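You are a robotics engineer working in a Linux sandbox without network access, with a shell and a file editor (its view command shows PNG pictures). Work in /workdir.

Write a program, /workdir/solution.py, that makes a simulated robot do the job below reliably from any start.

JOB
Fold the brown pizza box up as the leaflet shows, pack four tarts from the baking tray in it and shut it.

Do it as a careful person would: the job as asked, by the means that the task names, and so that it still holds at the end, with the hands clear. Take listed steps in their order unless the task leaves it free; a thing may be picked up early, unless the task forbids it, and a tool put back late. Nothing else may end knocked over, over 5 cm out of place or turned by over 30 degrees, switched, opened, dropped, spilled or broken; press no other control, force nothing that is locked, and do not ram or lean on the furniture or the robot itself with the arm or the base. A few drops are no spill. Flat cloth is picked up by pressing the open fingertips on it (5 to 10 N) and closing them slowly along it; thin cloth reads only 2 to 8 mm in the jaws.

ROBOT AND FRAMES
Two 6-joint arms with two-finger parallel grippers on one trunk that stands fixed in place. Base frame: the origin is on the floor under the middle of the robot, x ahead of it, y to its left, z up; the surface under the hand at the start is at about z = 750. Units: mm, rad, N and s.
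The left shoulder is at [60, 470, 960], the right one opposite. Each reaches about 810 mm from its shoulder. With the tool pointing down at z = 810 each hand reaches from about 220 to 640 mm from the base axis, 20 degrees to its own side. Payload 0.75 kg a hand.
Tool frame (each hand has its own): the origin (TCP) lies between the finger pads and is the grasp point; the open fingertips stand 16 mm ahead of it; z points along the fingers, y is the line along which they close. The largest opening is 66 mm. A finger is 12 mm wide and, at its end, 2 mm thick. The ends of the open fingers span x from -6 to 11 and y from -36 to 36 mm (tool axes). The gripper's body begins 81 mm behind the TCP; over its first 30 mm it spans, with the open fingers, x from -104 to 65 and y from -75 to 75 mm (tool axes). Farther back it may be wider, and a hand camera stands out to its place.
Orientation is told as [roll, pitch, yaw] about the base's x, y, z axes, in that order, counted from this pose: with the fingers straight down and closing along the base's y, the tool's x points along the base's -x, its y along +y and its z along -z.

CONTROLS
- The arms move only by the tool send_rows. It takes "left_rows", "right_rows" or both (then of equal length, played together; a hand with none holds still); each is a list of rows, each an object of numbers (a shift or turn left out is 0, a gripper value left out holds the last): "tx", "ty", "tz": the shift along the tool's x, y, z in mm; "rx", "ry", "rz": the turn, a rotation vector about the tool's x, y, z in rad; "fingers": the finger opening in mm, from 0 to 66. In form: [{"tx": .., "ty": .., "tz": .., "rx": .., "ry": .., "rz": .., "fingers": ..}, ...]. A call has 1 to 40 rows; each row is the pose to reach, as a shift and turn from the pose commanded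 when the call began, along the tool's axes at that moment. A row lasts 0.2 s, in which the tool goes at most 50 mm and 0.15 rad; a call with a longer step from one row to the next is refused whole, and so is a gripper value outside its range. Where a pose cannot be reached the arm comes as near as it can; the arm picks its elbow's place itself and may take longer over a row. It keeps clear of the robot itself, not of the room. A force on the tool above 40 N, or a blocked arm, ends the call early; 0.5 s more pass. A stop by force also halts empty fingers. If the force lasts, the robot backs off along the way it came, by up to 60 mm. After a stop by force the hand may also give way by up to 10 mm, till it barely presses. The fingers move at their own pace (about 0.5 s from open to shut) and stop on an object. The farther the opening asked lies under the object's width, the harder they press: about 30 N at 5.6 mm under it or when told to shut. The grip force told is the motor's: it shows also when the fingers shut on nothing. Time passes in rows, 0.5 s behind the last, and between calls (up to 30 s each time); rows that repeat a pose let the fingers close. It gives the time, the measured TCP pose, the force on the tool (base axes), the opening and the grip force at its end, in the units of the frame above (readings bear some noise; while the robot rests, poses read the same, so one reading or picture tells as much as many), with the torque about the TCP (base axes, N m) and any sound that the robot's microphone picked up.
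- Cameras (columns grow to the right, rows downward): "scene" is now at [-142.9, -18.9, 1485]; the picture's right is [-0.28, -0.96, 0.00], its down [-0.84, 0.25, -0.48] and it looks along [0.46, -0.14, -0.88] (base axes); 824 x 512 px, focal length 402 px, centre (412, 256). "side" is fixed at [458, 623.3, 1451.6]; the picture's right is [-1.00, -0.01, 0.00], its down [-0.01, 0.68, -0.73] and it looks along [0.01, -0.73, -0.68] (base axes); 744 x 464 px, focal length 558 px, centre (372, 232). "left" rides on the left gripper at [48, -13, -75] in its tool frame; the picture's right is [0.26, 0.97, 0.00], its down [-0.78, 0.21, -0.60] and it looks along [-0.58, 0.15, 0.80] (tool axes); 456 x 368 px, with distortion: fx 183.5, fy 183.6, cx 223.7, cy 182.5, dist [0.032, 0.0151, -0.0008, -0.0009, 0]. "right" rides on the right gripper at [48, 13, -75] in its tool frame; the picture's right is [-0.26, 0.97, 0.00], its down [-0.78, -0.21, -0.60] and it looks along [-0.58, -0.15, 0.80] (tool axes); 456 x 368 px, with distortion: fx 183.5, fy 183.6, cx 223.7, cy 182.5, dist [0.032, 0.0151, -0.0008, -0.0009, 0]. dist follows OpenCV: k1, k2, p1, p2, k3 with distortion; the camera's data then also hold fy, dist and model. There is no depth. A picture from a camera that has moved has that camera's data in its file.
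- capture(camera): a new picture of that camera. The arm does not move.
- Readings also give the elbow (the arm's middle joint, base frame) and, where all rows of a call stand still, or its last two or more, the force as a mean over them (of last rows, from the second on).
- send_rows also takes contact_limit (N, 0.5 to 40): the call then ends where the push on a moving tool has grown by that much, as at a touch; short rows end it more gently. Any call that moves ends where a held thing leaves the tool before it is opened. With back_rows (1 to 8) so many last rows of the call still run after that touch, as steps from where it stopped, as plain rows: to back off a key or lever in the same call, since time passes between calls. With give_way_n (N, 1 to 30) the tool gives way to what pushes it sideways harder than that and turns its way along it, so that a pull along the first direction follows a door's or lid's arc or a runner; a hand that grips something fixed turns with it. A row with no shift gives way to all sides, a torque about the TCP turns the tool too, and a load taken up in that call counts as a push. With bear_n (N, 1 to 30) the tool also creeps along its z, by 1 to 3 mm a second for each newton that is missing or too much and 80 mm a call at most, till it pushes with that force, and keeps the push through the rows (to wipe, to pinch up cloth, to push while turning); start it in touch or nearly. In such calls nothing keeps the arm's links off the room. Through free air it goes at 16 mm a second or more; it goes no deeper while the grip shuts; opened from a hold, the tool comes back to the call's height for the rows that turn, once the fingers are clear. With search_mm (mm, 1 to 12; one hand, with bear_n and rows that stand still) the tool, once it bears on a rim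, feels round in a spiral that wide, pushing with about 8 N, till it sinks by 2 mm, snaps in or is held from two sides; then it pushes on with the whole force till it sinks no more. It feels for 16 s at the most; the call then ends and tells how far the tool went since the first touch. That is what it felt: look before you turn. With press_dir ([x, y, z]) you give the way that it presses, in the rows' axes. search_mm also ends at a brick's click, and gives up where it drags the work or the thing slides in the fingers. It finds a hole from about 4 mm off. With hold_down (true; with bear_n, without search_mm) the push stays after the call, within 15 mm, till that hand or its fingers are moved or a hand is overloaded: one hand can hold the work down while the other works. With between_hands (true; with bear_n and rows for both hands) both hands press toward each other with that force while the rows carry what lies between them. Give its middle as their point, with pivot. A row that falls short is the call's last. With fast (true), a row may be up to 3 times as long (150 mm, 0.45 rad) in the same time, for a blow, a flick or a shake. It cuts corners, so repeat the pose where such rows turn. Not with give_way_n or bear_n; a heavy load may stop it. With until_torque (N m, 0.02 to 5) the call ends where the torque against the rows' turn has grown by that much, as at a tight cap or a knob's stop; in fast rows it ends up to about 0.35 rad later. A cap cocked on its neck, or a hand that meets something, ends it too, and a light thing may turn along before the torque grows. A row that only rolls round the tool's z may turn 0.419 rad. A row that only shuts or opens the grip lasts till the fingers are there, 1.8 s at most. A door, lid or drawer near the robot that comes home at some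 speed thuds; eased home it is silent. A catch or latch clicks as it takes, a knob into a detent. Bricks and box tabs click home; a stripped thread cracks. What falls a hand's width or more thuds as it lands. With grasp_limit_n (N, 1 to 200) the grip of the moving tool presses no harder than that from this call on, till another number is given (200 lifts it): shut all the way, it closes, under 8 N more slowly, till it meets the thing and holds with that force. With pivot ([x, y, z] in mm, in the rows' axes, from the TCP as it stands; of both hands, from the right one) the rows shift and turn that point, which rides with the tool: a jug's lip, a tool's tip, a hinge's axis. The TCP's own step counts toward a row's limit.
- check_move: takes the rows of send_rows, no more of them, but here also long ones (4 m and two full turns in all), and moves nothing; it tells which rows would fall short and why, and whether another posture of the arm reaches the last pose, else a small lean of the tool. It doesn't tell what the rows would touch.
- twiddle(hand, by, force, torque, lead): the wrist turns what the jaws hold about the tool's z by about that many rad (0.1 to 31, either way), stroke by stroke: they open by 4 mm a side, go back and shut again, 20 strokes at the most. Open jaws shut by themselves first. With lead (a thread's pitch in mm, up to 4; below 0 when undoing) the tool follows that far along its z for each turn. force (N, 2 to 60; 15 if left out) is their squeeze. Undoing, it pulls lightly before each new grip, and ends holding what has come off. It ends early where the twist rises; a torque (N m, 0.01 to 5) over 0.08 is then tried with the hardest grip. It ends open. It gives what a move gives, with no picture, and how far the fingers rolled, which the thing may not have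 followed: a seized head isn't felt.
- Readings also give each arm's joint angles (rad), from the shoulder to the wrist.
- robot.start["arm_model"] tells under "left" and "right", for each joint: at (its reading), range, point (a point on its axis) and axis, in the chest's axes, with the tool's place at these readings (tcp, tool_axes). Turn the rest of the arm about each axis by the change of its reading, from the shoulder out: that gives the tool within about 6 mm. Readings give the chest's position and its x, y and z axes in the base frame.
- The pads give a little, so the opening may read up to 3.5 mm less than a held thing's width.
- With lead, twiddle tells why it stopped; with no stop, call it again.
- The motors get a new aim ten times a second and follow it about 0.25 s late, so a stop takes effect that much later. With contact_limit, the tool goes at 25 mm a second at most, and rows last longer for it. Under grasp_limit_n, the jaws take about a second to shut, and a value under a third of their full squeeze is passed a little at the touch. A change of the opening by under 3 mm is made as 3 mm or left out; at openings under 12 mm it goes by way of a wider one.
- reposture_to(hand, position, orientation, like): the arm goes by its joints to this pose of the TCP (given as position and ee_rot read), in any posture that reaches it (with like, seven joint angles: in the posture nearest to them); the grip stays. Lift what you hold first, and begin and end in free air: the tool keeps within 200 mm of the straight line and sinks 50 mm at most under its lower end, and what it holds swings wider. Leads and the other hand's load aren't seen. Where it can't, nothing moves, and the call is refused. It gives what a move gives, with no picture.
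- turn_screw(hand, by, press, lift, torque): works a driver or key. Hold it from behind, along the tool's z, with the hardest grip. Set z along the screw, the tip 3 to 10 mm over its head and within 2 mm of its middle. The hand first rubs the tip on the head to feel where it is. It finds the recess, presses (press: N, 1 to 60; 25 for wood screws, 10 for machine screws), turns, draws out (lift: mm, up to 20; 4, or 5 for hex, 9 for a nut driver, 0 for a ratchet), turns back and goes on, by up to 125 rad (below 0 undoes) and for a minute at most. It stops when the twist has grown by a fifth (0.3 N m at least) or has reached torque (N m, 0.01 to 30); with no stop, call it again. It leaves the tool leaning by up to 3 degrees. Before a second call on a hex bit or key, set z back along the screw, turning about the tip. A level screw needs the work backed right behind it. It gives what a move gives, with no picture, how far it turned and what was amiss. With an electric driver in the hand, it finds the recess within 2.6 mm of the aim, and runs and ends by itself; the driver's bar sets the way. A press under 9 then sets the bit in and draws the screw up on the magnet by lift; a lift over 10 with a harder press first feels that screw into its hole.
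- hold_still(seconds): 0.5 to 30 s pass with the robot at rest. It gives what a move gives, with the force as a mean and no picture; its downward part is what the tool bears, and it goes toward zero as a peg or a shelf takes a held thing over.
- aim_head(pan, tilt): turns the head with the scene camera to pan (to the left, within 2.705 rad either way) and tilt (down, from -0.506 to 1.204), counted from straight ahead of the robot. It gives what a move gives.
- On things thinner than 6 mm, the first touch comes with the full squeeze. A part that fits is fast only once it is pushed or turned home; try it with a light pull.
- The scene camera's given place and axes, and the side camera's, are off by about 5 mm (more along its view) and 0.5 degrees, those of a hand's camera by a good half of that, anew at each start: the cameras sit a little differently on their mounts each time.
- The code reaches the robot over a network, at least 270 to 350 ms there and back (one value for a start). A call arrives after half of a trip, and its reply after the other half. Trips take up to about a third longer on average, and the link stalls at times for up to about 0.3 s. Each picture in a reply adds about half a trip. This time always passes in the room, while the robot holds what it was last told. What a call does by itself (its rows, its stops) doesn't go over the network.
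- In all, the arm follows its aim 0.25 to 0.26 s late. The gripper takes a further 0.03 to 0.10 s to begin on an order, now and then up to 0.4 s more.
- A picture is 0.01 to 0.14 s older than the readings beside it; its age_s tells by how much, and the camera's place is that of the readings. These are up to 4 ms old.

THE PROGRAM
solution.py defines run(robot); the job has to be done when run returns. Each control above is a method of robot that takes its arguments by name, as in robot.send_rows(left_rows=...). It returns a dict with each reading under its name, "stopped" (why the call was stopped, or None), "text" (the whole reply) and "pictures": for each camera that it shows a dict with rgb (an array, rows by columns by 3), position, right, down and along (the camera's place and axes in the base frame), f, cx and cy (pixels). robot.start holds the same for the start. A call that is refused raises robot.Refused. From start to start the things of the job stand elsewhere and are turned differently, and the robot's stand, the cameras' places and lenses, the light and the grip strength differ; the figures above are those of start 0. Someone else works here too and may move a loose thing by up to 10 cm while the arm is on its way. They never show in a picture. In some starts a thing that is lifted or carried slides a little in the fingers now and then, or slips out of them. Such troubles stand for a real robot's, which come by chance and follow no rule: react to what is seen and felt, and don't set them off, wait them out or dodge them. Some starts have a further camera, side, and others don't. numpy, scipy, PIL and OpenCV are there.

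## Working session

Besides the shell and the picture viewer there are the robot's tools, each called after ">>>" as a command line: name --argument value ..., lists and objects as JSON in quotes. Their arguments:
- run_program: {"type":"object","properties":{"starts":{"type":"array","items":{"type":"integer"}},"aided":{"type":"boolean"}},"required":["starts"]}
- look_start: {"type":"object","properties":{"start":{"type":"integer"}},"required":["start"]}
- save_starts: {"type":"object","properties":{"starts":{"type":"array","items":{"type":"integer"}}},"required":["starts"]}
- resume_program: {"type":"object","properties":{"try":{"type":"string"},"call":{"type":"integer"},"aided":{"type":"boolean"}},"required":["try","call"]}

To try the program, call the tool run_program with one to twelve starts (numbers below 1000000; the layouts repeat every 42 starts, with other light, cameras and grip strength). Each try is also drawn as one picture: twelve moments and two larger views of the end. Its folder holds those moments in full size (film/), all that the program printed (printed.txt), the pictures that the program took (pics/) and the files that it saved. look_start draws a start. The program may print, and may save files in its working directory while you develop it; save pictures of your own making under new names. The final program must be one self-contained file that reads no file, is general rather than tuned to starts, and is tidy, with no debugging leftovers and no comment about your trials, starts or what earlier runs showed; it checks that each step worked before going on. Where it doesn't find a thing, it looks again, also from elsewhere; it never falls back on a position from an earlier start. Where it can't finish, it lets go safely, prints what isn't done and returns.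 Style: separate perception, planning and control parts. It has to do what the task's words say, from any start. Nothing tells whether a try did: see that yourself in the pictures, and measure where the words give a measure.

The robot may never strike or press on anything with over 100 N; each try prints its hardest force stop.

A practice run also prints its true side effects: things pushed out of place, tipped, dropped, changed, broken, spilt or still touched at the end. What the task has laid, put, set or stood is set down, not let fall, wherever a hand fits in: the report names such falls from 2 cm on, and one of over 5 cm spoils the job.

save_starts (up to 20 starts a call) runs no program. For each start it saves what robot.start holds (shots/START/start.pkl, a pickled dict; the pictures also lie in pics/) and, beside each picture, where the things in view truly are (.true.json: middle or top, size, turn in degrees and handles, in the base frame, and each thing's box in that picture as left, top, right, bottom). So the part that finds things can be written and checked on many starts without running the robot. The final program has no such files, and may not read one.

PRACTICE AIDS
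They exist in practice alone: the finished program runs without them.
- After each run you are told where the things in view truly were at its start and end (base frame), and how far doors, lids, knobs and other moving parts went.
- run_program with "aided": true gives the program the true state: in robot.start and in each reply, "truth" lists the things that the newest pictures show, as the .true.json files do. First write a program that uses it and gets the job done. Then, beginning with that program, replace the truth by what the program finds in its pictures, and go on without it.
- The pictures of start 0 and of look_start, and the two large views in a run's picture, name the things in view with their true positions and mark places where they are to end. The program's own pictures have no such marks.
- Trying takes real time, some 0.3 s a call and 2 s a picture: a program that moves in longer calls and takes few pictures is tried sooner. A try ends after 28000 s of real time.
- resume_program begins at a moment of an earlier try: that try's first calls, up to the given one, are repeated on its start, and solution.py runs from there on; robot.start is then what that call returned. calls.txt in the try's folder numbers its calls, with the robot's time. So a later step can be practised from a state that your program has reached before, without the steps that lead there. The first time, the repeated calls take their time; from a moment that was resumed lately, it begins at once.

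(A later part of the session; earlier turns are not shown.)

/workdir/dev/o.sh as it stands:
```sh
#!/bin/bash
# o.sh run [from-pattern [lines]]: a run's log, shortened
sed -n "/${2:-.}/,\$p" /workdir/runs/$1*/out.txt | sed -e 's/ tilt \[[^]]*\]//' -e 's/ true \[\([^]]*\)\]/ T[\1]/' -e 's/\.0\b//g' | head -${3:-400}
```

>>> run_program --starts '[1,4,10,13,18]' --aided true

```text
start 1: the program ran to its end; ended at 23 s after 21 calls; force stops 0; side effects: none; picture: runs/054_start1/film.png
truly, at the start (base frame, mm): brown pizza box middle [333.0, -138.0, 751.0], turned 173.0 degrees; tart middle [493.0, 263.0, 764.0], turned 144.0 degrees; brown pizza box inside top [333.0, -140.0, 753.0], turned 173.0 degrees; tart middle [401.0, 188.0, 764.0], turned -6.0 degrees; tart middle [409.0, 271.0, 764.0], turned 94.0 degrees; tart middle [484.0, 179.0, 764.0], turned 44.0 degrees; brown pizza box front wall middle [348.0, -23.0, 751.0], turned to -0.0 degrees (shut 90.0, open 0.0); brown pizza box wall top middle [351.0, 4.0, 751.0], turned to -0.0 degrees (shut 90.0, open 0.0); brown pizza box inner wall middle [354.0, 31.0, 751.0], turned to 0.0 degrees (shut 90.0, open 0.0); brown pizza box left front ear middle [457.0, -35.0, 751.0], turned to -0.0 degrees (shut 90.0, open 0.0); brown pizza box right front ear middle [238.0, -8.0, 751.0], turned to -0.0 degrees (shut 90.0, open 0.0); brown pizza box left side middle [443.0, -152.0, 751.0], turned to 0.0 degrees (shut 90.0, open 0.0); brown pizza box right side middle [223.0, -124.0, 751.0], turned to 0.0 degrees (shut 90.0, open 0.0); baking tray middle [447.0, 225.0, 754.0], turned -6.0 degrees; brown pizza box back wall middle [318.0, -253.0, 751.0], turned to -0.0 degrees (shut 90.0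, open 0.0); brown pizza box left back ear middle [428.0, -266.0, 751.0], turned to 0.0 degrees (shut 90.0, open 0.0)
truly, at the end (base frame, mm): brown pizza box middle [333.0, -138.0, 751.0], turned 173.0 degrees; tart middle [493.0, 263.0, 764.0], turned 144.0 degrees; brown pizza box inside top [333.0, -140.0, 753.0], turned 173.0 degrees; tart middle [401.0, 188.0, 764.0], turned -6.0 degrees; tart middle [409.0, 271.0, 764.0], turned 94.0 degrees; tart middle [484.0, 179.0, 764.0], turned 44.0 degrees; baking tray middle [447.0, 225.0, 754.0], turned -6.0 degrees; brown pizza box inner wall middle [354.0, 31.0, 751.0], turned to 0.0 degrees (shut 90.0, open 0.0); brown pizza box wall top middle [351.0, 4.0, 751.0], turned to -0.0 degrees (shut 90.0, open 0.0); brown pizza box lid flap middle [291.0, -468.0, 751.0], turned to 0.0 degrees (shut 90.0, open 0.0); red towel middle [316.0, 540.0, 771.0], its own corners [[346.0, 591.0, 751.0], [360.0, 477.0, 751.0], [314.0, 502.0, 787.0], [289.0, 646.0, 751.0]], 27% lying open; brown pizza box front wall middle [348.0, -23.0, 751.0], turned to -0.0 degrees (shut 90.0, open 0.0); brown pizza box left front ear middle [457.0, -35.0, 751.0], turned to -0.0 degrees (shut 90.0, open 0.0); brown pizza box right front ear middle [238.0, -8.0, 751.0], turned to -0.0 degrees (shut 90.0, open 0.0); square bowl middle [728.0, 290.0, 921.0], turned -96.0 degrees; brown pizza box lid middle [305.0, -363.0, 751.0], turned to 0.0 degrees (shut 90.0, open 0.0)
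truly, parts that move: brown pizza box front wall turns from 90 (shut) to 0 (open) degrees: -0 at the start, -0 to -0 on the way, -0 at the end; brown pizza box wall top turns from 90 (shut) to 0 (open) degrees: -0 at the start, -0 to -0 on the way, -0 at the end; brown pizza box inner wall turns from 90 (shut) to 0 (open) degrees: 0 at the start, 0 to 0 on the way, 0 at the end; brown pizza box left front ear turns from 90 (shut) to 0 (open) degrees: -0 at the start, -0 to -0 on the way, -0 at the end; brown pizza box right front ear turns from 90 (shut) to 0 (open) degrees: -0 at the start, -0 to -0 on the way, -0 at the end; brown pizza box left side turns from 90 (shut) to 0 (open) degrees: 0 at the start, 0 to 0 on the way, 0 at the end; brown pizza box right side turns from 90 (shut) to 0 (open) degrees: 0 at the start, 0 to 0 on the way, 0 at the end; brown pizza box back wall turns from 90 (shut) to 0 (open) degrees: -0 at the start, -0 to -0 on the way, -0 at the end

start 4: the program ran to its end; ended at 25 s after 21 calls; force stops 0; side effects: none; picture: runs/054_start4/film.png
truly, at the start (base frame, mm): brown pizza box middle [426.0, -236.0, 751.0], turned 158.0 degrees; tart middle [412.0, 24.0, 764.0], turned -124.0 degrees; brown pizza box inside top [426.0, -237.0, 753.0], turned 158.0 degrees; tart middle [410.0, 143.0, 764.0], turned -174.0 degrees; tart middle [471.0, 85.0, 764.0], turned 136.0 degrees; tart middle [352.0, 83.0, 764.0], turned -74.0 degrees; brown pizza box right side middle [323.0, -195.0, 751.0], turned to 0.0 degrees (shut 90.0, open 0.0); baking tray middle [411.0, 84.0, 754.0], turned 136.0 degrees; brown pizza box right front ear middle [367.0, -86.0, 751.0], turned to -0.0 degrees (shut 90.0, open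 0.0); brown pizza box right back ear middle [281.0, -302.0, 751.0], turned to 0.0 degrees (shut 90.0, open 0.0); brown pizza box front wall middle [469.0, -128.0, 751.0], turned to -0.0 degrees (shut 90.0, open 0.0); brown pizza box back wall middle [384.0, -343.0, 751.0], turned to -0.0 degrees (shut 90.0, open 0.0); brown pizza box wall top middle [479.0, -103.0, 751.0], turned to -0.0 degrees (shut 90.0, open 0.0); brown pizza box left side middle [529.0, -276.0, 751.0], turned to 0.0 degrees (shut 90.0, open 0.0); brown pizza box inner wall middle [489.0, -78.0, 751.0], turned to 0.0 degrees (shut 90.0, open 0.0); brown pizza box left front ear middle [572.0, -167.0, 751.0], turned to -0.0 degrees (shut 90.0, open 0.0)
truly, at the end (base frame, mm): brown pizza box middle [426.0, -236.0, 751.0], turned 158.0 degrees; tart middle [412.0, 24.0, 764.0], turned -124.0 degrees; brown pizza box inside top [426.0, -237.0, 753.0], turned 158.0 degrees; tart middle [410.0, 143.0, 764.0], turned -174.0 degrees; tart middle [471.0, 85.0, 764.0], turned 136.0 degrees; tart middle [352.0, 83.0, 764.0], turned -74.0 degrees; baking tray middle [411.0, 84.0, 754.0], turned 136.0 degrees; brown pizza box right front ear middle [367.0, -86.0, 751.0], turned to -0.0 degrees (shut 90.0, open 0.0); brown pizza box inner wall middle [489.0, -78.0, 751.0], turned to 0.0 degrees (shut 90.0, open 0.0); red towel middle [416.0, 390.0, 771.0], its own corners [[446.0, 441.0, 751.0], [460.0, 327.0, 751.0], [414.0, 352.0, 787.0], [389.0, 496.0, 751.0]], 27% lying open; brown pizza box wall top middle [479.0, -103.0, 751.0], turned to -0.0 degrees (shut 90.0, open 0.0); brown pizza box lid flap middle [304.0, -544.0, 751.0], turned to 0.0 degrees (shut 90.0, open 0.0); brown pizza box front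 wall middle [469.0, -128.0, 751.0], turned to -0.0 degrees (shut 90.0, open 0.0); brown pizza box lid middle [343.0, -446.0, 751.0], turned to -0.0 degrees (shut 90.0, open 0.0); brown pizza box right lid wing middle [248.0, -412.0, 751.0], turned to 0.0 degrees (shut 90.0, open 0.0); brown pizza box left lid wing middle [435.0, -486.0, 751.0], turned to 0.0 degrees (shut 90.0, open 0.0)
truly, parts that move: brown pizza box right side turns from 90 (shut) to 0 (open) degrees: 0 at the start, 0 to 0 on the way, 0 at the end; brown pizza box right front ear turns from 90 (shut) to 0 (open) degrees: -0 at the start, -0 to -0 on the way, -0 at the end; brown pizza box right back ear turns from 90 (shut) to 0 (open) degrees: 0 at the start, 0 to 0 on the way, 0 at the end; brown pizza box front wall turns from 90 (shut) to 0 (open) degrees: -0 at the start, -0 to -0 on the way, -0 at the end; brown pizza box back wall turns from 90 (shut) to 0 (open) degrees: -0 at the start, -0 to -0 on the way, -0 at the end; brown pizza box wall top turns from 90 (shut) to 0 (open) degrees: -0 at the start, -0 to -0 on the way, -0 at the end; brown pizza box left side turns from 90 (shut) to 0 (open) degrees: 0 at the start, 0 to 0 on the way, 0 at the end; brown pizza box inner wall turns from 90 (shut) to 0 (open) degrees: 0 at the start, 0 to 0 on the way, 0 at the end

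start 10: the program ran to its end; ended at 26 s after 21 calls; force stops 0; side effects: none; picture: runs/054_start10/film.png
truly, at the start (base frame, mm): brown pizza box middle [418.0, -247.0, 751.0], turned -162.0 degrees; tart middle [488.0, 103.0, 764.0], turned -111.0 degrees; brown pizza box inside top [418.0, -248.0, 753.0], turned -162.0 degrees; tart middle [584.0, 33.0, 764.0], turned 99.0 degrees; tart middle [571.0, 116.0, 764.0], turned 149.0 degrees; tart middle [501.0, 20.0, 764.0], turned -161.0 degrees; brown pizza box inner wall middle [366.0, -85.0, 751.0], turned to 0.0 degrees (shut 90.0, open 0.0); brown pizza box right side middle [312.0, -281.0, 751.0], turned to 0.0 degrees (shut 90.0, open 0.0); brown pizza box front wall middle [382.0, -137.0, 751.0], turned to -0.0 degrees (shut 90.0, open 0.0); brown pizza box right front ear middle [277.0, -169.0, 751.0], turned to -0.0 degrees (shut 90.0, open 0.0); brown pizza box wall top middle [374.0, -110.0, 751.0], turned to -0.0 degrees (shut 90.0, open 0.0); baking tray middle [536.0, 68.0, 754.0], turned 99.0 degrees; brown pizza box left side middle [523.0, -213.0, 751.0], turned to 0.0 degrees (shut 90.0, open 0.0); brown pizza box back wall middle [453.0, -357.0, 751.0], turned to -0.0 degrees (shut 90.0, open 0.0); brown pizza box left front ear middle [487.0, -101.0, 751.0], turned to -0.0 degrees (shut 90.0, open 0.0); brown pizza box right back ear middle [348.0, -390.0, 751.0], turned to 0.0 degrees (shut 90.0, open 0.0)
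truly, at the end (base frame, mm): brown pizza box middle [418.0, -247.0, 751.0], turned -162.0 degrees; tart middle [488.0, 103.0, 764.0], turned -111.0 degrees; brown pizza box inside top [418.0, -248.0, 753.0], turned -162.0 degrees; tart middle [584.0, 33.0, 764.0], turned 99.0 degrees; tart middle [571.0, 116.0, 764.0], turned 149.0 degrees; tart middle [501.0, 20.0, 764.0], turned -161.0 degrees; baking tray middle [536.0, 68.0, 754.0], turned 99.0 degrees; brown pizza box left front ear middle [487.0, -101.0, 751.0], turned to -0.0 degrees (shut 90.0, open 0.0); brown pizza box inner wall middle [366.0, -85.0, 751.0], turned to 0.0 degrees (shut 90.0, open 0.0); brown pizza box wall top middle [374.0, -110.0, 751.0], turned to -0.0 degrees (shut 90.0, open 0.0); brown pizza box front wall middle [382.0, -137.0, 751.0], turned to -0.0 degrees (shut 90.0, open 0.0); brown pizza box right lid wing middle [392.0, -496.0, 751.0], turned to 0.0 degrees (shut 90.0, open 0.0); red towel middle [416.0, 390.0, 771.0], its own corners [[446.0, 441.0, 751.0], [460.0, 327.0, 751.0], [414.0, 352.0, 787.0], [389.0, 496.0, 751.0]], 27% lying open; brown pizza box left side middle [523.0, -213.0, 751.0], turned to 0.0 degrees (shut 90.0, open 0.0); brown pizza box right back ear middle [348.0, -390.0, 751.0], turned to 0.0 degrees (shut 90.0, open 0.0); brown pizza box right front ear middle [277.0, -169.0, 751.0], turned to -0.0 degrees (shut 90.0, open 0.0)
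truly, parts that move: brown pizza box inner wall turns from 90 (shut) to 0 (open) degrees: 0 at the start, 0 to 0 on the way, 0 at the end; brown pizza box right side turns from 90 (shut) to 0 (open) degrees: 0 at the start, 0 to 0 on the way, 0 at the end; brown pizza box front wall turns from 90 (shut) to 0 (open) degrees: -0 at the start, -0 to -0 on the way, -0 at the end; brown pizza box right front ear turns from 90 (shut) to 0 (open) degrees: -0 at the start, -0 to -0 on the way, -0 at the end; brown pizza box wall top turns from 90 (shut) to 0 (open) degrees: -0 at the start, -0 to -0 on the way, -0 at the end; brown pizza box left side turns from 90 (shut) to 0 (open) degrees: 0 at the start, 0 to 0 on the way, 0 at the end; brown pizza box back wall turns from 90 (shut) to 0 (open) degrees: -0 at the start, -0 to -0 on the way, -0 at the end; brown pizza box left front ear turns from 90 (shut) to 0 (open) degrees: -0 at the start, -0 to -0 on the way, -0 at the end

start 13: the program ran to its end; ended at 24 s after 21 calls; force stops 0; side effects: none; picture: runs/054_start13/film.png
truly, at the start (base frame, mm): brown pizza box middle [357.0, -168.0, 751.0], turned 160.0 degrees; tart middle [405.0, 185.0, 764.0], turned -109.0 degrees; brown pizza box inside top [357.0, -169.0, 753.0], turned 160.0 degrees; tart middle [484.0, 158.0, 764.0], turned -9.0 degrees; tart middle [378.0, 106.0, 764.0], turned -59.0 degrees; tart middle [457.0, 79.0, 764.0], turned 41.0 degrees; baking tray middle [431.0, 132.0, 754.0], turned -109.0 degrees; brown pizza box right side middle [253.0, -129.0, 751.0], turned to 0.0 degrees (shut 90.0, open 0.0); brown pizza box right front ear middle [294.0, -19.0, 751.0], turned to -0.0 degrees (shut 90.0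, open 0.0); brown pizza box inner wall middle [416.0, -8.0, 751.0], turned to -0.0 degrees (shut 90.0, open 0.0); brown pizza box wall top middle [407.0, -33.0, 751.0], turned to -0.0 degrees (shut 90.0, open 0.0); brown pizza box right back ear middle [214.0, -238.0, 751.0], turned to 0.0 degrees (shut 90.0, open 0.0); brown pizza box front wall middle [397.0, -59.0, 751.0], turned to -0.0 degrees (shut 90.0, open 0.0); brown pizza box back wall middle [317.0, -276.0, 751.0], turned to -0.0 degrees (shut 90.0, open 0.0); brown pizza box left side middle [461.0, -206.0, 751.0], turned to 0.0 degrees (shut 90.0, open 0.0); brown pizza box left front ear middle [502.0, -96.0, 751.0], turned to -0.0 degrees (shut 90.0, open 0.0)
truly, at the end (base frame, mm): brown pizza box middle [357.0, -168.0, 751.0], turned 160.0 degrees; tart middle [405.0, 185.0, 764.0], turned -109.0 degrees; brown pizza box inside top [357.0, -169.0, 753.0], turned 160.0 degrees; tart middle [484.0, 158.0, 764.0], turned -9.0 degrees; tart middle [378.0, 106.0, 764.0], turned -59.0 degrees; tart middle [457.0, 79.0, 764.0], turned 41.0 degrees; baking tray middle [431.0, 132.0, 754.0], turned -109.0 degrees; brown pizza box inner wall middle [416.0, -8.0, 751.0], turned to -0.0 degrees (shut 90.0, open 0.0); brown pizza box wall top middle [407.0, -33.0, 751.0], turned to -0.0 degrees (shut 90.0, open 0.0); brown pizza box right front ear middle [294.0, -19.0, 751.0], turned to -0.0 degrees (shut 90.0, open 0.0); brown pizza box front wall middle [397.0, -59.0, 751.0], turned to -0.0 degrees (shut 90.0, open 0.0); brown pizza box lid flap middle [242.0, -479.0, 751.0], turned to 0.0 degrees (shut 90.0, open 0.0); brown pizza box left front ear middle [502.0, -96.0, 751.0], turned to -0.0 degrees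 (shut 90.0, open 0.0); red towel middle [316.0, 490.0, 771.0], its own corners [[346.0, 541.0, 751.0], [360.0, 427.0, 751.0], [314.0, 452.0, 787.0], [289.0, 596.0, 751.0]], 27% lying open; brown pizza box left lid wing middle [372.0, -418.0, 751.0], turned to 0.0 degrees (shut 90.0, open 0.0); brown pizza box lid middle [279.0, -380.0, 751.0], turned to 0.0 degrees (shut 90.0, open 0.0)
truly, parts that move: brown pizza box right side turns from 90 (shut) to 0 (open) degrees: 0 at the start, 0 to 0 on the way, 0 at the end; brown pizza box right front ear turns from 90 (shut) to 0 (open) degrees: -0 at the start, -0 to -0 on the way, -0 at the end; brown pizza box inner wall turns from 90 (shut) to 0 (open) degrees: -0 at the start, -0 to -0 on the way, -0 at the end; brown pizza box wall top turns from 90 (shut) to 0 (open) degrees: -0 at the start, -0 to -0 on the way, -0 at the end; brown pizza box right back ear turns from 90 (shut) to 0 (open) degrees: 0 at the start, 0 to 0 on the way, 0 at the end; brown pizza box front wall turns from 90 (shut) to 0 (open) degrees: -0 at the start, -0 to -0 on the way, -0 at the end; brown pizza box back wall turns from 90 (shut) to 0 (open) degrees: -0 at the start, -0 to -0 on the way, -0 at the end; brown pizza box left side turns from 90 (shut) to 0 (open) degrees: 0 at the start, 0 to 0 on the way, 0 at the end

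start 18: the program ran to its end; ended at 24 s after 21 calls; force stops 0; side effects: none; picture: runs/054_start18/film.png
truly, at the start (base frame, mm): brown pizza box middle [503.0, -144.0, 751.0], turned -171.0 degrees; tart middle [506.0, 162.0, 764.0], turned -18.0 degrees; brown pizza box inside top [503.0, -146.0, 753.0], turned -171.0 degrees; tart middle [488.0, 244.0, 764.0], turned -118.0 degrees; tart middle [570.0, 262.0, 764.0], turned -168.0 degrees; tart middle [588.0, 180.0, 764.0], turned -68.0 degrees; brown pizza box right side middle [393.0, -161.0, 751.0], turned to 0.0 degrees (shut 90.0, open 0.0); brown pizza box right front ear middle [376.0, -45.0, 751.0], turned to -0.0 degrees (shut 90.0, open 0.0); brown pizza box front wall middle [485.0, -30.0, 751.0], turned to -0.0 degrees (shut 90.0, open 0.0); brown pizza box right back ear middle [411.0, -275.0, 751.0], turned to 0.0 degrees (shut 90.0, open 0.0); brown pizza box wall top middle [481.0, -3.0, 751.0], turned to -0.0 degrees (shut 90.0, open 0.0); brown pizza box inner wall middle [477.0, 24.0, 751.0], turned to 0.0 degrees (shut 90.0, open 0.0); brown pizza box back wall middle [520.0, -259.0, 751.0], turned to -0.0 degrees (shut 90.0, open 0.0); red towel middle [466.0, 490.0, 771.0], its own corners [[496.0, 540.0, 751.0], [510.0, 427.0, 751.0], [464.0, 452.0, 787.0], [439.0, 596.0, 751.0]], 27% lying open; brown pizza box left side middle [612.0, -127.0, 751.0], turned to 0.0 degrees (shut 90.0, open 0.0); brown pizza box left front ear middle [594.0, -11.0, 751.0], turned to -0.0 degrees (shut 90.0, open 0.0)
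truly, at the end (base frame, mm): brown pizza box middle [503.0, -144.0, 751.0], turned -171.0 degrees; tart middle [506.0, 162.0, 764.0], turned -18.0 degrees; brown pizza box inside top [503.0, -146.0, 753.0], turned -171.0 degrees; tart middle [488.0, 244.0, 764.0], turned -118.0 degrees; tart middle [570.0, 262.0, 764.0], turned -168.0 degrees; tart middle [588.0, 180.0, 764.0], turned -68.0 degrees; baking tray middle [538.0, 212.0, 754.0], turned -168.0 degrees; brown pizza box inner wall middle [477.0, 24.0, 751.0], turned to 0.0 degrees (shut 90.0, open 0.0); red towel middle [466.0, 490.0, 771.0], its own corners [[496.0, 540.0, 751.0], [510.0, 427.0, 751.0], [464.0, 452.0, 787.0], [439.0, 596.0, 751.0]], 27% lying open; brown pizza box wall top middle [481.0, -3.0, 751.0], turned to -0.0 degrees (shut 90.0, open 0.0); brown pizza box front wall middle [485.0, -30.0, 751.0], turned to -0.0 degrees (shut 90.0, open 0.0); brown pizza box left front ear middle [594.0, -11.0, 751.0], turned to -0.0 degrees (shut 90.0, open 0.0); brown pizza box right front ear middle [376.0, -45.0, 751.0], turned to -0.0 degrees (shut 90.0, open 0.0); brown pizza box right lid wing middle [438.0, -386.0, 751.0], turned to 0.0 degrees (shut 90.0, open 0.0); square bowl middle [830.0, 367.0, 921.0], turned -94.0 degrees; brown pizza box lid flap middle [553.0, -473.0, 751.0], turned to 0.0 degrees (shut 90.0, open 0.0)
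truly, parts that move: brown pizza box right side turns from 90 (shut) to 0 (open) degrees: 0 at the start, 0 to 0 on the way, 0 at the end; brown pizza box right front ear turns from 90 (shut) to 0 (open) degrees: -0 at the start, -0 to -0 on the way, -0 at the end; brown pizza box front wall turns from 90 (shut) to 0 (open) degrees: -0 at the start, -0 to -0 on the way, -0 at the end; brown pizza box right back ear turns from 90 (shut) to 0 (open) degrees: 0 at the start, 0 to 0 on the way, 0 at the end; brown pizza box wall top turns from 90 (shut) to 0 (open) degrees: -0 at the start, -0 to -0 on the way, -0 at the end; brown pizza box inner wall turns from 90 (shut) to 0 (open) degrees: 0 at the start, 0 to 0 on the way, 0 at the end; brown pizza box back wall turns from 90 (shut) to 0 (open) degrees: -0 at the start, -0 to -0 on the way, -0 at the end; brown pizza box left side turns from 90 (shut) to 0 (open) degrees: 0 at the start, 0 to 0 on the way, 0 at the end
```

```bash
cd /workdir && cat dev/mont.py && ls runs/054_start1/pics && python3 dev/mont.py v/m.png 2 0.9 $(for s in 1 4 10 13; do ls runs/054_start$s/pics/*scene.png | tail -1; done)
```

```text
import sys
from PIL import Image, ImageDraw
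# mont.py out cols scale file[:x0,y0,x1,y1][:r] ...
out,cols,sc=sys.argv[1],int(sys.argv[2]),float(sys.argv[3])
ims=[]
for a in sys.argv[4:]:
    p=a.split(':'); im=Image.open(p[0]).convert('RGB')
    for q in p[1:]:
        if q=='r': im=im.rotate(180)
        elif q=='g': im=im.point(lambda v:int(255*(v/255)**0.6))
        else: im=im.crop(tuple(map(int,q.split(','))))
    im=im.resize((int(im.width*sc),int(im.height*sc)),Image.LANCZOS)
    ImageDraw.Draw(im).text((3,3),p[0].split('/')[-1][:-4],fill=(255,255,0))
    ims.append(im)
w=max(i.width for i in ims); h=max(i.height for i in ims)
M=Image.new('RGB',(w*cols,h*((len(ims)+cols-1)//cols)))
for i,im in enumerate(ims): M.paste(im,(w*(i%cols),h*(i//cols)))
M.save(out)
000_left.json
000_left.png
000_right.json
000_right.png
000_scene.json
000_scene.png
000_side.json
000_side.png
007_scene.json
007_scene.png
009_left.json
009_left.png
010_left.json
010_left.png
012_left.json
012_left.png
014_left.json
014_left.png
016_left.json
016_left.png
017_left.json
017_left.png
019_left.json
019_left.png
021_left.json
021_left.png
023_left.json
023_left.png
024_left.json
024_left.png
```

View /workdir/v/m.png

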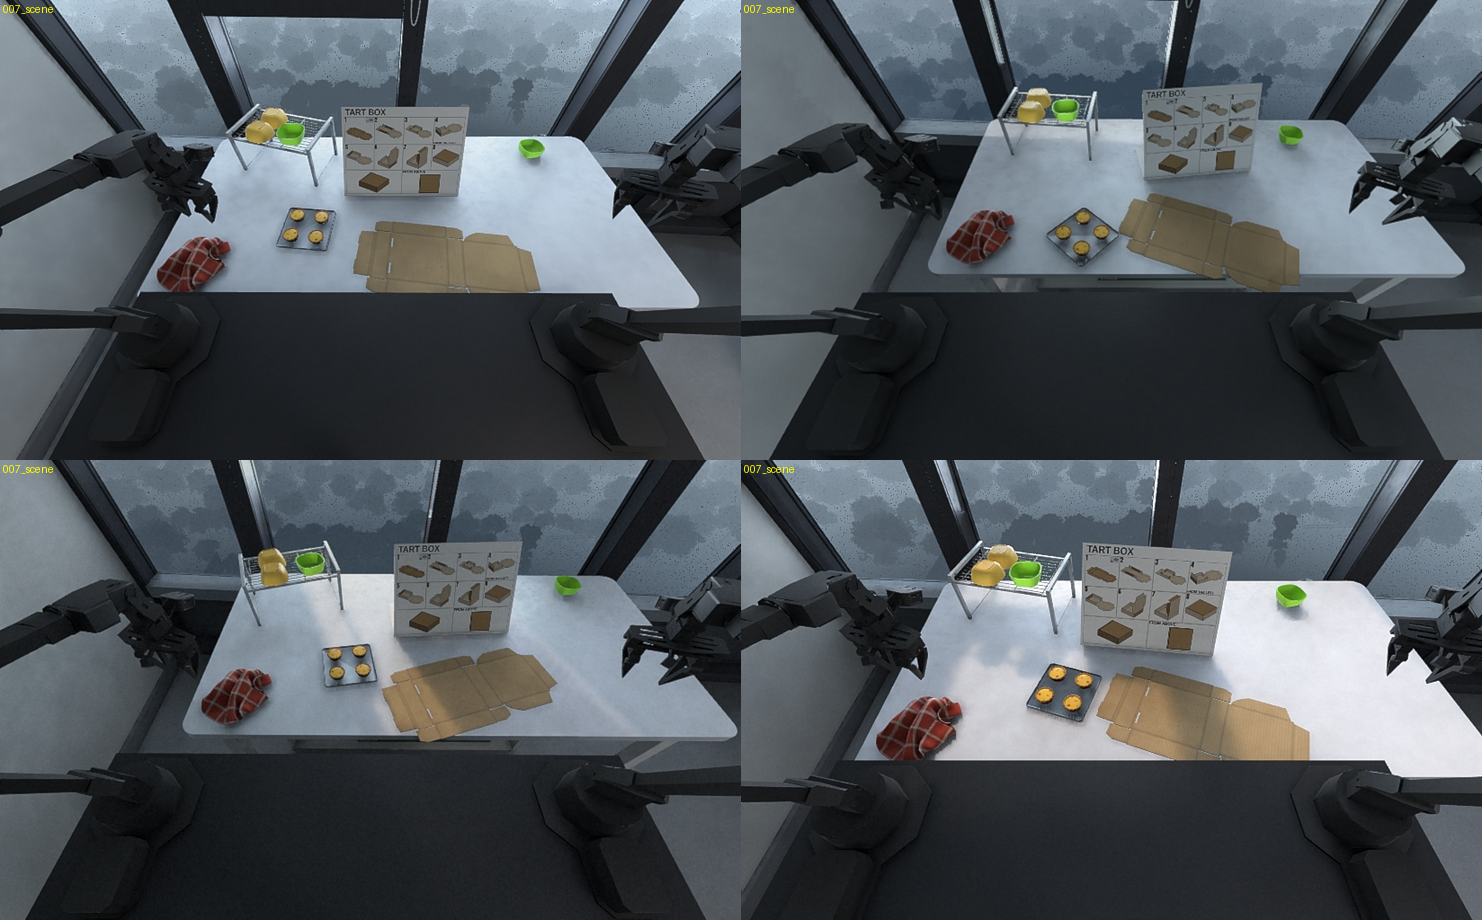

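```bash
cd /workdir && python3 dev/mont.py v/m.png 4 0.8 $(for s in 1 4 10 13 18; do for n in 009 014 019 023; do ls runs/054_start$s/pics/${n}_left.png 2>/dev/null || ls runs/054_start$s/pics/*_left.png | tail -1; done; done | head -16)
```

```text
(no output)
```

View /workdir/v/m.png

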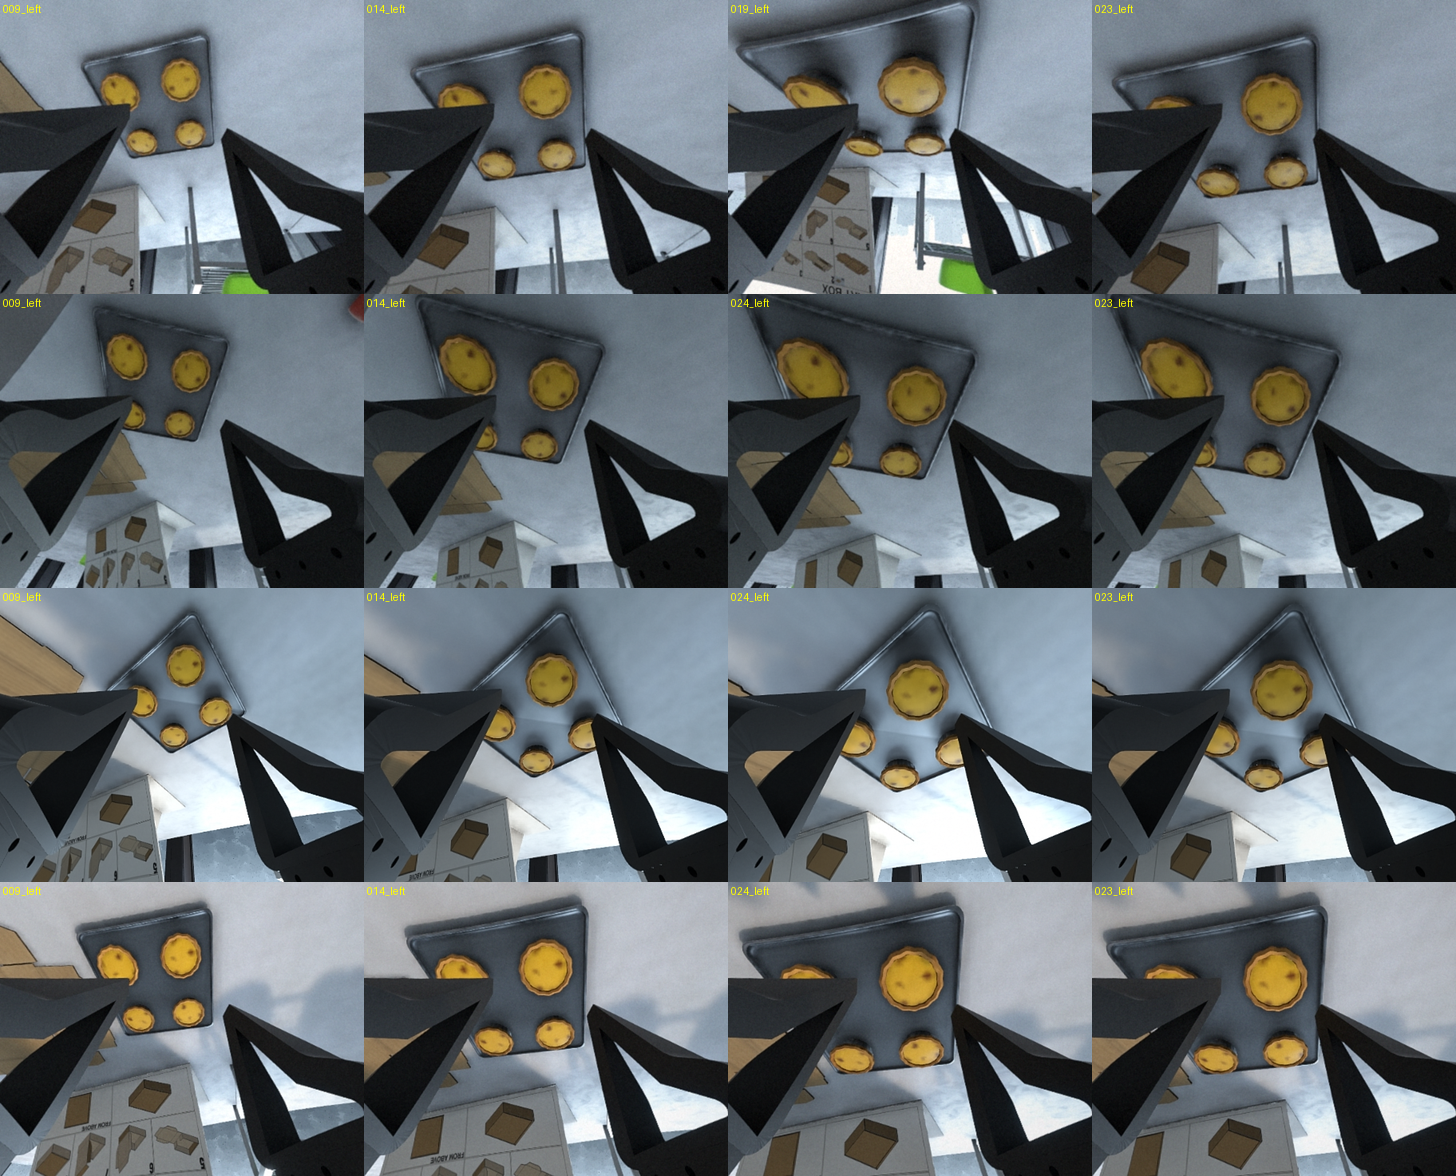

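```bash
cd /workdir && ls runs/035*/ && for r in 022 024 028 033 034 035 042 045 049; do f=$(ls runs/$r*/*.py 2>/dev/null | head -1); [ -n "$f" ] && echo "== $r" && sed -n '/^def exp/,$p' $f; done; for r in 022 028 033 034 035; do echo == $r; dev/o.sh $r . 60 | cut -c1-170 | grep -v TEXT | tail -22; done
```

```text
calls.txt
film
film.png
log.pkl
out.txt
pics
printed.txt
solution.py
state_end.pkl
state_front.pkl
state_ridge.pkl
== 022
def exp(j):
    j.carry(shift(410, -300, 750)); j.save('moved')
    for name in EARS:
        j.twist_ear(name, 150)
    j.save('ears')
    j.crease('inner', 45.1, 0, 45, 120); j.save('inner')
== 024
def exp(j):
    R = j.right
    j.folds.update(top=31, inner=40.5)
    j.crease('inner wall'); j.save('inner')
    j.crease('front wall'); j.peek(cam='scene'); j.save('raised')
== 028
def exp(j):
    j.crease('front wall'); j.save('raised')
    j.carry(shift(408, -170, 750)); j.save('station')
    j.roll_over(); j.save('front')
== 033
def exp(j):
    j.carry(shift(395, -208, TABLE)); j.save('station'); j.roll_over(); j.save('front')
== 034
def exp(j):
    names = 'front top inner ffe nfe ns fs'; arm = j.left
    j.shape = j.shape.guessing({'front': 90, 'top': 60, 'inner': 120, 'near side': 88, 'far side': 88}, 2.0)
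    j.box = j.right.tip() @ inv(wall_grip(10, 28)); j.box[2, 3] = 750; j.box = j.level_box()
    print(f1(j.box[:3, 3]), heading(j.box))
    j.box = shift(388, -205, 750)
    def spot(rise): return j.box @ shift(-55, 75, 49 + rise) @ turn(x=-40) @ DOWN
    arm.travel(spot(35), 0.0)
    arm.follow([Step(spot(r)) for r in (20, 12, 10, 10)]); arm.true_up(); j.tell('near', arm=arm)
    arm.follow([Step(spot(r)) for r in (5, 2)])
    for f in (8, 16, 24, 32):
        arm.follow([Step(spot(0), None, downward(f))] * 3); j.tell('press', arm=arm); j.peek(names)
    j.peek(names, 'left'); j.save('ridge')
    j.right.grip([30.0] * 3); j.peek(names)
    arm.follow([Step(spot(0), None, downward(f)) for f in (20, 10, 0)] + [Step(spot(r)) for r in (10, 30, 30)]); j.peek(names)
== 035
def exp(j):
    names = 'front top inner ffe nfe ns fs'; arm = j.left
    print([k for k in j.robot.start])
    j.shape = j.shape.guessing({'front': 90, 'top': 60, 'inner': 120, 'near side': 88, 'far side': 88}, 2.0)
    right_box = j.box
    grip = j.right.tip()
    j.right.follow([Step(grip, 0.0, downward(f)) for f in (4, 8, 8, 8)], grasp_limit_n=7); j.tell('eased'); j.peek(names)
    arm.command_absolutely(arm.sent)
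    j.look(arm=arm)
    def spot(rise): return j.box @ shift(-55, 75, 49 + rise) @ turn(x=-40) @ DOWN
    arm.travel(spot(35), 0.0)
    arm.follow([Step(spot(r)) for r in (20, 12, 10, 10)]); arm.true_up(); j.tell('near', arm=arm)
    arm.follow([Step(spot(r)) for r in (5, 2)])
    j.right.follow([Step(grip, 0.0, downward(f)) for f in (11, 14, 14)]); j.tell('right')
    for f in (5, 10, 14, 18, 22, 26):
        arm.follow([Step(spot(0), None, downward(f))] * 3); j.tell('press', arm=arm); j.peek(names)
        if arm.clicked: break
    j.peek(names, 'left'); j.save('ridge')
    arm.follow([Step(spot(0), None, downward(f)) for f in (10, 0)] + [Step(spot(r)) for r in (10, 30, 60, 90)]); j.peek(names)
    now = j.right.tip()
    j.right.follow([Step(now, 0.0)] * 2 + [Step(now, 30.0)] * 2); j.peek(names)
    j.right.follow([Step(shift(z=r) @ now, 40.0) for r in (20, 50, 80)])
    j.box = right_box
    j.overview([{'front': 90, 'top': 85, 'inner': 95}]); j.peek(names); j.save('front')
== 042
def exp(j):
    j.left.travel(shift(330, 120, 930) @ turn(z=-60) @ DOWN, OPEN)
    tip_back(j); j.save('tipped')
    hold(j); j.save('hold')
    stand(j); j.save('stand')
    twist_panel(j, 'far wing', 125); j.save('fw1')
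    squeeze(j, 'far wing'); j.save('fw2')
== 045
def exp(j):
    Tuck.PLACES.update({'far wing': (-281, 57), 'near wing': (-283, -62)})
    Tuck.face.__defaults__ = (27.0,)
    twist_panel(j, 'far wing', 154, 4); j.save('fw2')
    twist_panel(j, 'near wing', 154, 30); j.save('nw2')
== 049
def exp(j):
    twist_panel(j, 'flap', 100, 3); j.peek(N, 'scene'); j.save('fl1')
    backstop(j); j.save('stop')
    lower(j); j.save('low')
    L = j.left; j.rb = j.box; j.box = j.lb
    L.follow([Step(j.box @ shift(0, y, z) @ BACKSTOP) for y, z in ((8, 0), (20, 5), (35, 30), (35, 65), (35, 65))]); j.peek(N, 'left'); j.peek(N, 'scene'); j.save('off')
== 022
204 peek  [397 -310 8] fbe=85 ffe=83 fs=81 nbe=83 nfe=84 ns=81
208 look 64/0 box [402.8 -324.6 750.9 6.2] T[396 -319 7] inner=-3(0) ns=82(81) nfe=85(84) nbe=84(83) fs=83(81) ffe=86(83) fbe=85(85)
210 bear -3 -0.97 inner [-14.8 2.8] /15 outer [50.5 -0.7] w 65.4 g 0.1 F [-1.1 -1.2 18.3]
211 bear -2.4 -0.97 inner [-15.2 2] /15 outer [50.7 -0.6] w 66 g 0.1 F [2.5 3.1 10.8]
212 bear -1.8 1.37 inner [-15.3 1.6] /15 outer [50.7 -0.5] w 66 g 0 F [1 2.5 13.6]
213 nip -1.8 inner [-14.5 1.3] /15 outer [44.9 -0.5] w 59.4 g 11.1 F [-0.5 1.8 14.9]
214 swept 59 inner [-7.7 4.2] /14 outer [26.4 38.8] w 48.6 g 7.3 F [1.2 4.7 18.4]
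215 peek  [398 -322 8] fbe=85 ffe=82 fs=81 inner=19 nbe=83 nfe=84 ns=81 top=32
219 look 63/0 box [403.8 -335.9 750.8 6.7] T[396 -330 7] top=0(11) inner=13(4) ns=82(81) nfe=85(84) nbe=84(83) fs=83(81) ffe=86(82) fbe=85(85)
   cheat inner
   cheat top
221 bear -3 -1.06 inner [-14.9 2.8] /15 outer [50.7 -0.8] w 65.7 g 0 F [1.5 0.5 16.2]
222 bear -2.4 -0.75 inner [-15.1 2.1] /15 outer [50.9 -0.7] w 66 g 0.1 F [1.6 1.4 9.5]
223 bear -1.8 1.32 inner [-15 1.5] /15 outer [51 -0.7] w 66 g 0.1 F [1.4 2.6 15.6]
224 nip -1.8 inner [-14.9 1.5] /15 outer [42.1 -0.6] w 57 g 12 F [-1.8 -1.4 18.4]
225 swept 61 inner [-5 4] /12 outer [27.1 36.7] w 45.9 g 3.9 F [1.4 2.5 23.2]
226 peek  [397 -333 8] fbe=85 ffe=82 fs=81 inner=31 nbe=83 nfe=84 ns=81 top=35
230 look 52/11 box [403.3 -346.3 750.8 7.4] T[395 -340 8] top=12(14) inner=10(11) ns=82(81) nfe=85(84) nbe=84(83) fs=83(81) ffe=86(82) fbe=85(84)
232 bear -3 -1.15 inner [-15.7 2.8] /15 outer [49.6 -0.6] w 65.4 g 0 F [0.7 -0.4 13.5]
233 bear -2.4 -0.37 inner [-15.6 1.8] /15 outer [49.7 -0.7] w 65.4 g 0 F [2.7 1.9 12.3]
234 bear -1.8 1.24 inner [-15.6 1.6] /15 outer [50 -0.4] w 65.7 g 0.3 F [-0.8 1.2 15.3]
235 nip -1.8 inner [-13.9 1.5] /15 outer [41 -0.2] w 54.9 g 1.3 F [-2.5 -0.9 16.9]
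== 028
356 held t752 tip [0.4 -46.4 3.1] err [0.4 -1.4 0.3] rot [0 -0.4 -0.1] F [1.2 1.3 17.1] w 0 g 23
saved held 356
357 look 126/18 box [403.4 -166.7 749.8 -0.2] T[401 -165 0] top=26(33) inner=66(59)
358 open t755 tip [0.6 118.8 42.3] err [0.6 0.7 -0] rot [0.1 0.2 0.4] F [-1.9 2.6 0.8] w 66 g 0
359 peek front top inner ffe nfe ns fs [401 -165 0] ffe=83 fs=80 front=34 inner=59 nfe=84 ns=81 top=33
360 raised t759 tip [5.9 79.8 39.5] err [5.9 9.1 -6.2] rot [0.8 0.3 0.4] F [-4.9 7.5 1.5] w 66 g 0.3
361 peek front top inner ffe nfe ns fs [401 -165 0] ffe=83 fs=80 front=52 inner=59 nfe=84 ns=81 top=33
362 turn t762 tip [8.9 86.2 31.9] err [8.9 8.5 -6.6] rot [0.7 -0.5 0.3] F [5.6 -2.2 -5.8] w 46.5 g 3
363 peek front top inner ffe nfe ns fs [403 -168 -1] ffe=83 fs=80 front=46 inner=79 nfe=84 ns=81 top=33
364 turn t764 tip [8.3 89.3 26.6] err [8.3 8.2 -6.8] rot [0.8 -0.1 0.1] F [-2 6.8 -0] w 38.7 g 28.8
365 peek front top inner ffe nfe ns fs [402 -168 -1] ffe=89 fs=88 front=43 inner=115 nfe=90 ns=87 top=7
366 turn t766 tip [6.1 88.2 27] err [6.1 3.5 -1.1] rot [-0.1 0.1 0.7] F [-1.3 2.8 -0.1] w 38.1 g 28.1
367 peek front top inner ffe nfe ns fs [401 -167 0] ffe=100 fs=89 front=49 inner=116 nfe=102 ns=89 top=6
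368 turn t768 tip [4.5 86.7 29.5] err [4.5 -2.7 5.1] rot [-1.2 -0.2 1] F [-1 0.7 1.3] w 38.4 g 28.2
369 peek front top inner ffe nfe ns fs [400 -166 0] ffe=132 fs=90 front=54 inner=117 nfe=133 ns=90 top=5
370 turn t770 tip [3.9 86.8 28.5] err [3.9 -1.3 3.8] rot [-0.8 -0.1 1.1] F [-1 1.6 0.5] w 38.4 g 27.9
371 peek front top inner ffe nfe ns fs [400 -166 1] ffe=133 fs=90 front=55 inner=117 nfe=134 ns=90 top=5
374 peek front top inner ffe nfe ns fs [398 -165 1] ffe=83 fs=81 front=34 inner=72 nfe=84 ns=81 top=17
377 look 116/45 box [405.3 -174.3 750 1.1] T[397 -166 1] front=93(34) top=90(17) inner=90(72)
saved front 377
saved end 377
real 94 s
== 033
saved astride 374
   STOP stopped in row 8 (left hand): the held thing left the tool; the commanded pose is now the  [-1.3, 0.1, -0.5]
   resync None [-1.8, -1.9, 0.4] [-0.3 -6.2 -7.5]
377 pinched t781 tip [56.5 87.8 27.4] err [0.5 -0.2 -0.6] rot [0.2 0.2 -0.2] F [0.9 -0.1 0.5] w 10.2 g 9.8
378 peek front top inner ffe nfe ns fs [393 -207 3] fs=88 front=90 inner=121 nfe=90 ns=88 top=55
379 alone t781 tip [56.5 87.8 27.4] err [0.5 -0.2 -0.6] rot [0.2 0.2 -0.2] F [0.9 -0.1 0.5] w 10.2 g 9.8
380 peek front top inner ffe nfe ns fs [387 -204 0] fs=88 front=90 inner=120 nfe=90 ns=88 top=59
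saved pinched 380
381 press t786 tip [54.9 87.9 23.2] err [-1.1 -0.1 -4.8] rot [-0.1 0.2 -0.6] F [1.3 0.9 5.7] w 8.4 g 9.6
382 peek front top inner ffe nfe ns fs [386 -205 0] fs=88 front=90 inner=120 nfe=90 ns=88 top=60
383 press t788 tip [54.9 88 22.5] err [-1.1 0 -3.5] rot [-0.1 0.2 -0.7] F [-0.9 -1.6 13.3] w 8.7 g 10
384 peek front top inner ffe nfe ns fs [386 -205 0] fs=88 front=90 inner=119 nfe=90 ns=88 top=61
385 press t790 tip [54.2 87.1 14.1] err [-1.8 -0.9 -8.9] rot [-0.5 0.2 -0.6] F [0.4 0.1 18.8] w 8.7 g 10.3
386 peek front top inner ffe nfe ns fs [386 -206 0] fs=88 front=90 inner=119 nfe=90 ns=88 top=61
387 press t792 tip [53.6 87 12.4] err [-2.4 -0.9 -7.6] rot [-0.4 0.1 -0.9] F [3.2 2.3 27.9] w 8.7 g 10.2
388 peek front top inner ffe nfe ns fs [386 -206 0] fs=88 front=90 inner=119 nfe=90 ns=88 top=61
saved pressed 388
389 open t794 tip [52.6 87.8 12.6] err [-3.4 -0.2 -7.4] rot [0 0.6 -0.7] F [-1.3 -1.1 -0.2] w 30 g 0.8
390 peek front top inner ffe nfe ns fs [387 -196 0] fs=88 front=88 inner=104 nfe=89 ns=88 top=50
saved front 390
saved end 390
real 93 s
== 034
[396.8 -210.7 750] -0.5516337990868099
382 near t787 tip [-56.4 77.6 51.6] err [-1.4 2.6 -7.4] rot [0.8 0.3 -0.2] F [0.4 1.1 3.7] w 0 g 23.7
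384 press t790 tip [-55.2 74.6 50] err [-0.2 -0.4 1] rot [-0.3 -0.3 -0] F [-0.2 0.7 11.8] w 0 g 23.6
385 peek front top inner ffe nfe ns fs [387 -204 0] ffe=90 fs=88 front=90 inner=119 nfe=90 ns=88 top=60
386 press t792 tip [-55.1 74.9 49.9] err [-0.1 -0.1 0.9] rot [-0.4 -0.5 -0.5] F [2.4 -4.1 22] w 0 g 23.7
387 peek front top inner ffe nfe ns fs [387 -204 0] ffe=90 fs=88 front=90 inner=118 nfe=90 ns=88 top=61
388 press t794 tip [-55.3 75.6 49] err [-0.3 0.6 0] rot [-0.2 -0.6 -0.5] F [0.8 -4.8 31.3] w 0 g 23
389 peek front top inner ffe nfe ns fs [386 -204 0] ffe=90 fs=88 front=90 inner=110 nfe=90 ns=88 top=70
   HEARD 390 heard: click, click
   STOP stopped in row 3 (left hand): the force on the tool passed its limit at 41 N (the readings [0.5, -0.8, 0.9]
FAILURE the left arm was stopped in row 3 (left hand): the force on the tool passed its limit at 41 N (the readings are from after the stop); the commanded pose is now th
saved end 390
real 12 s
== 035
386 near t791 tip [-56.8 76.9 57.2] err [-1.8 1.9 -1.8] rot [0.4 0.1 -0.2] F [-0.3 1.4 2.3] w 0 g 23.9
388 right t794 tip [60.5 82.2 23.6] err [-1.6 0.7 -4.2] rot [0 0.4 -0.5] F [-1.6 -1.1 9.8] w 8.7 g 5.8
389 press t795 tip [-55.2 74 49.5] err [-0.2 -1 0.5] rot [-0.1 -0.2 -0] F [-3.7 5 8.1] w 0 g 23.3
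390 peek front top inner ffe nfe ns fs [386 -204 0] fs=88 front=90 inner=118 ns=88 top=62
391 press t798 tip [-55.2 74.1 49.3] err [-0.2 -0.9 0.3] rot [-0.1 -0.2 -0.1] F [1 -0.5 9.6] w 0 g 23
392 peek front top inner ffe nfe ns fs [386 -204 0] fs=88 front=90 inner=116 ns=88 top=64
393 press t800 tip [-55.2 74.2 49] err [-0.2 -0.8 0] rot [-0.3 -0.2 -0.3] F [1.5 -2.5 15.8] w 0 g 23.3
394 peek front top inner ffe nfe ns fs [386 -204 0] fs=88 front=90 inner=112 ns=88 top=68
395 press t802 tip [-55.3 74.7 48.2] err [-0.3 -0.3 -0.8] rot [0 -0.2 -0.2] F [3.2 -5.3 20.2] w 0 g 23.6
396 peek front top inner ffe nfe ns fs [386 -204 0] fs=89 front=90 inner=104 ns=89 top=76
   HEARD 397 heard: click, click
397 press t804 tip [-55.2 75 47.1] err [-0.2 0 -1.9] rot [-0 -0.2 -0.1] F [3.2 -5.1 27.4] w 0 g 23.5
398 peek front top inner ffe nfe ns fs [386 -204 0] fs=89 front=90 inner=98 ns=89 top=82
399 peek front top inner ffe nfe ns fs [385 -204 0] fs=89 front=90 inner=98 nfe=90 ns=89 top=83
saved ridge 399
401 peek front top inner ffe nfe ns fs [385 -204 -1] fs=89 front=90 inner=97 nfe=90 ns=89 top=84
403 peek front top inner ffe nfe ns fs [385 -204 -1] fs=89 front=89 inner=97 nfe=90 ns=89 top=82
406 look 190/15 box [393.1 -212.1 750.1 -0.9] T[385 -204 -1] top=86(82) inner=95(97) nfe=84(90) ffe=84(90)
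407 peek front top inner ffe nfe ns fs [385 -204 -1] fs=89 front=89 inner=97 nfe=90 ns=89 top=82
saved front 407
saved end 407
real 32 s
```

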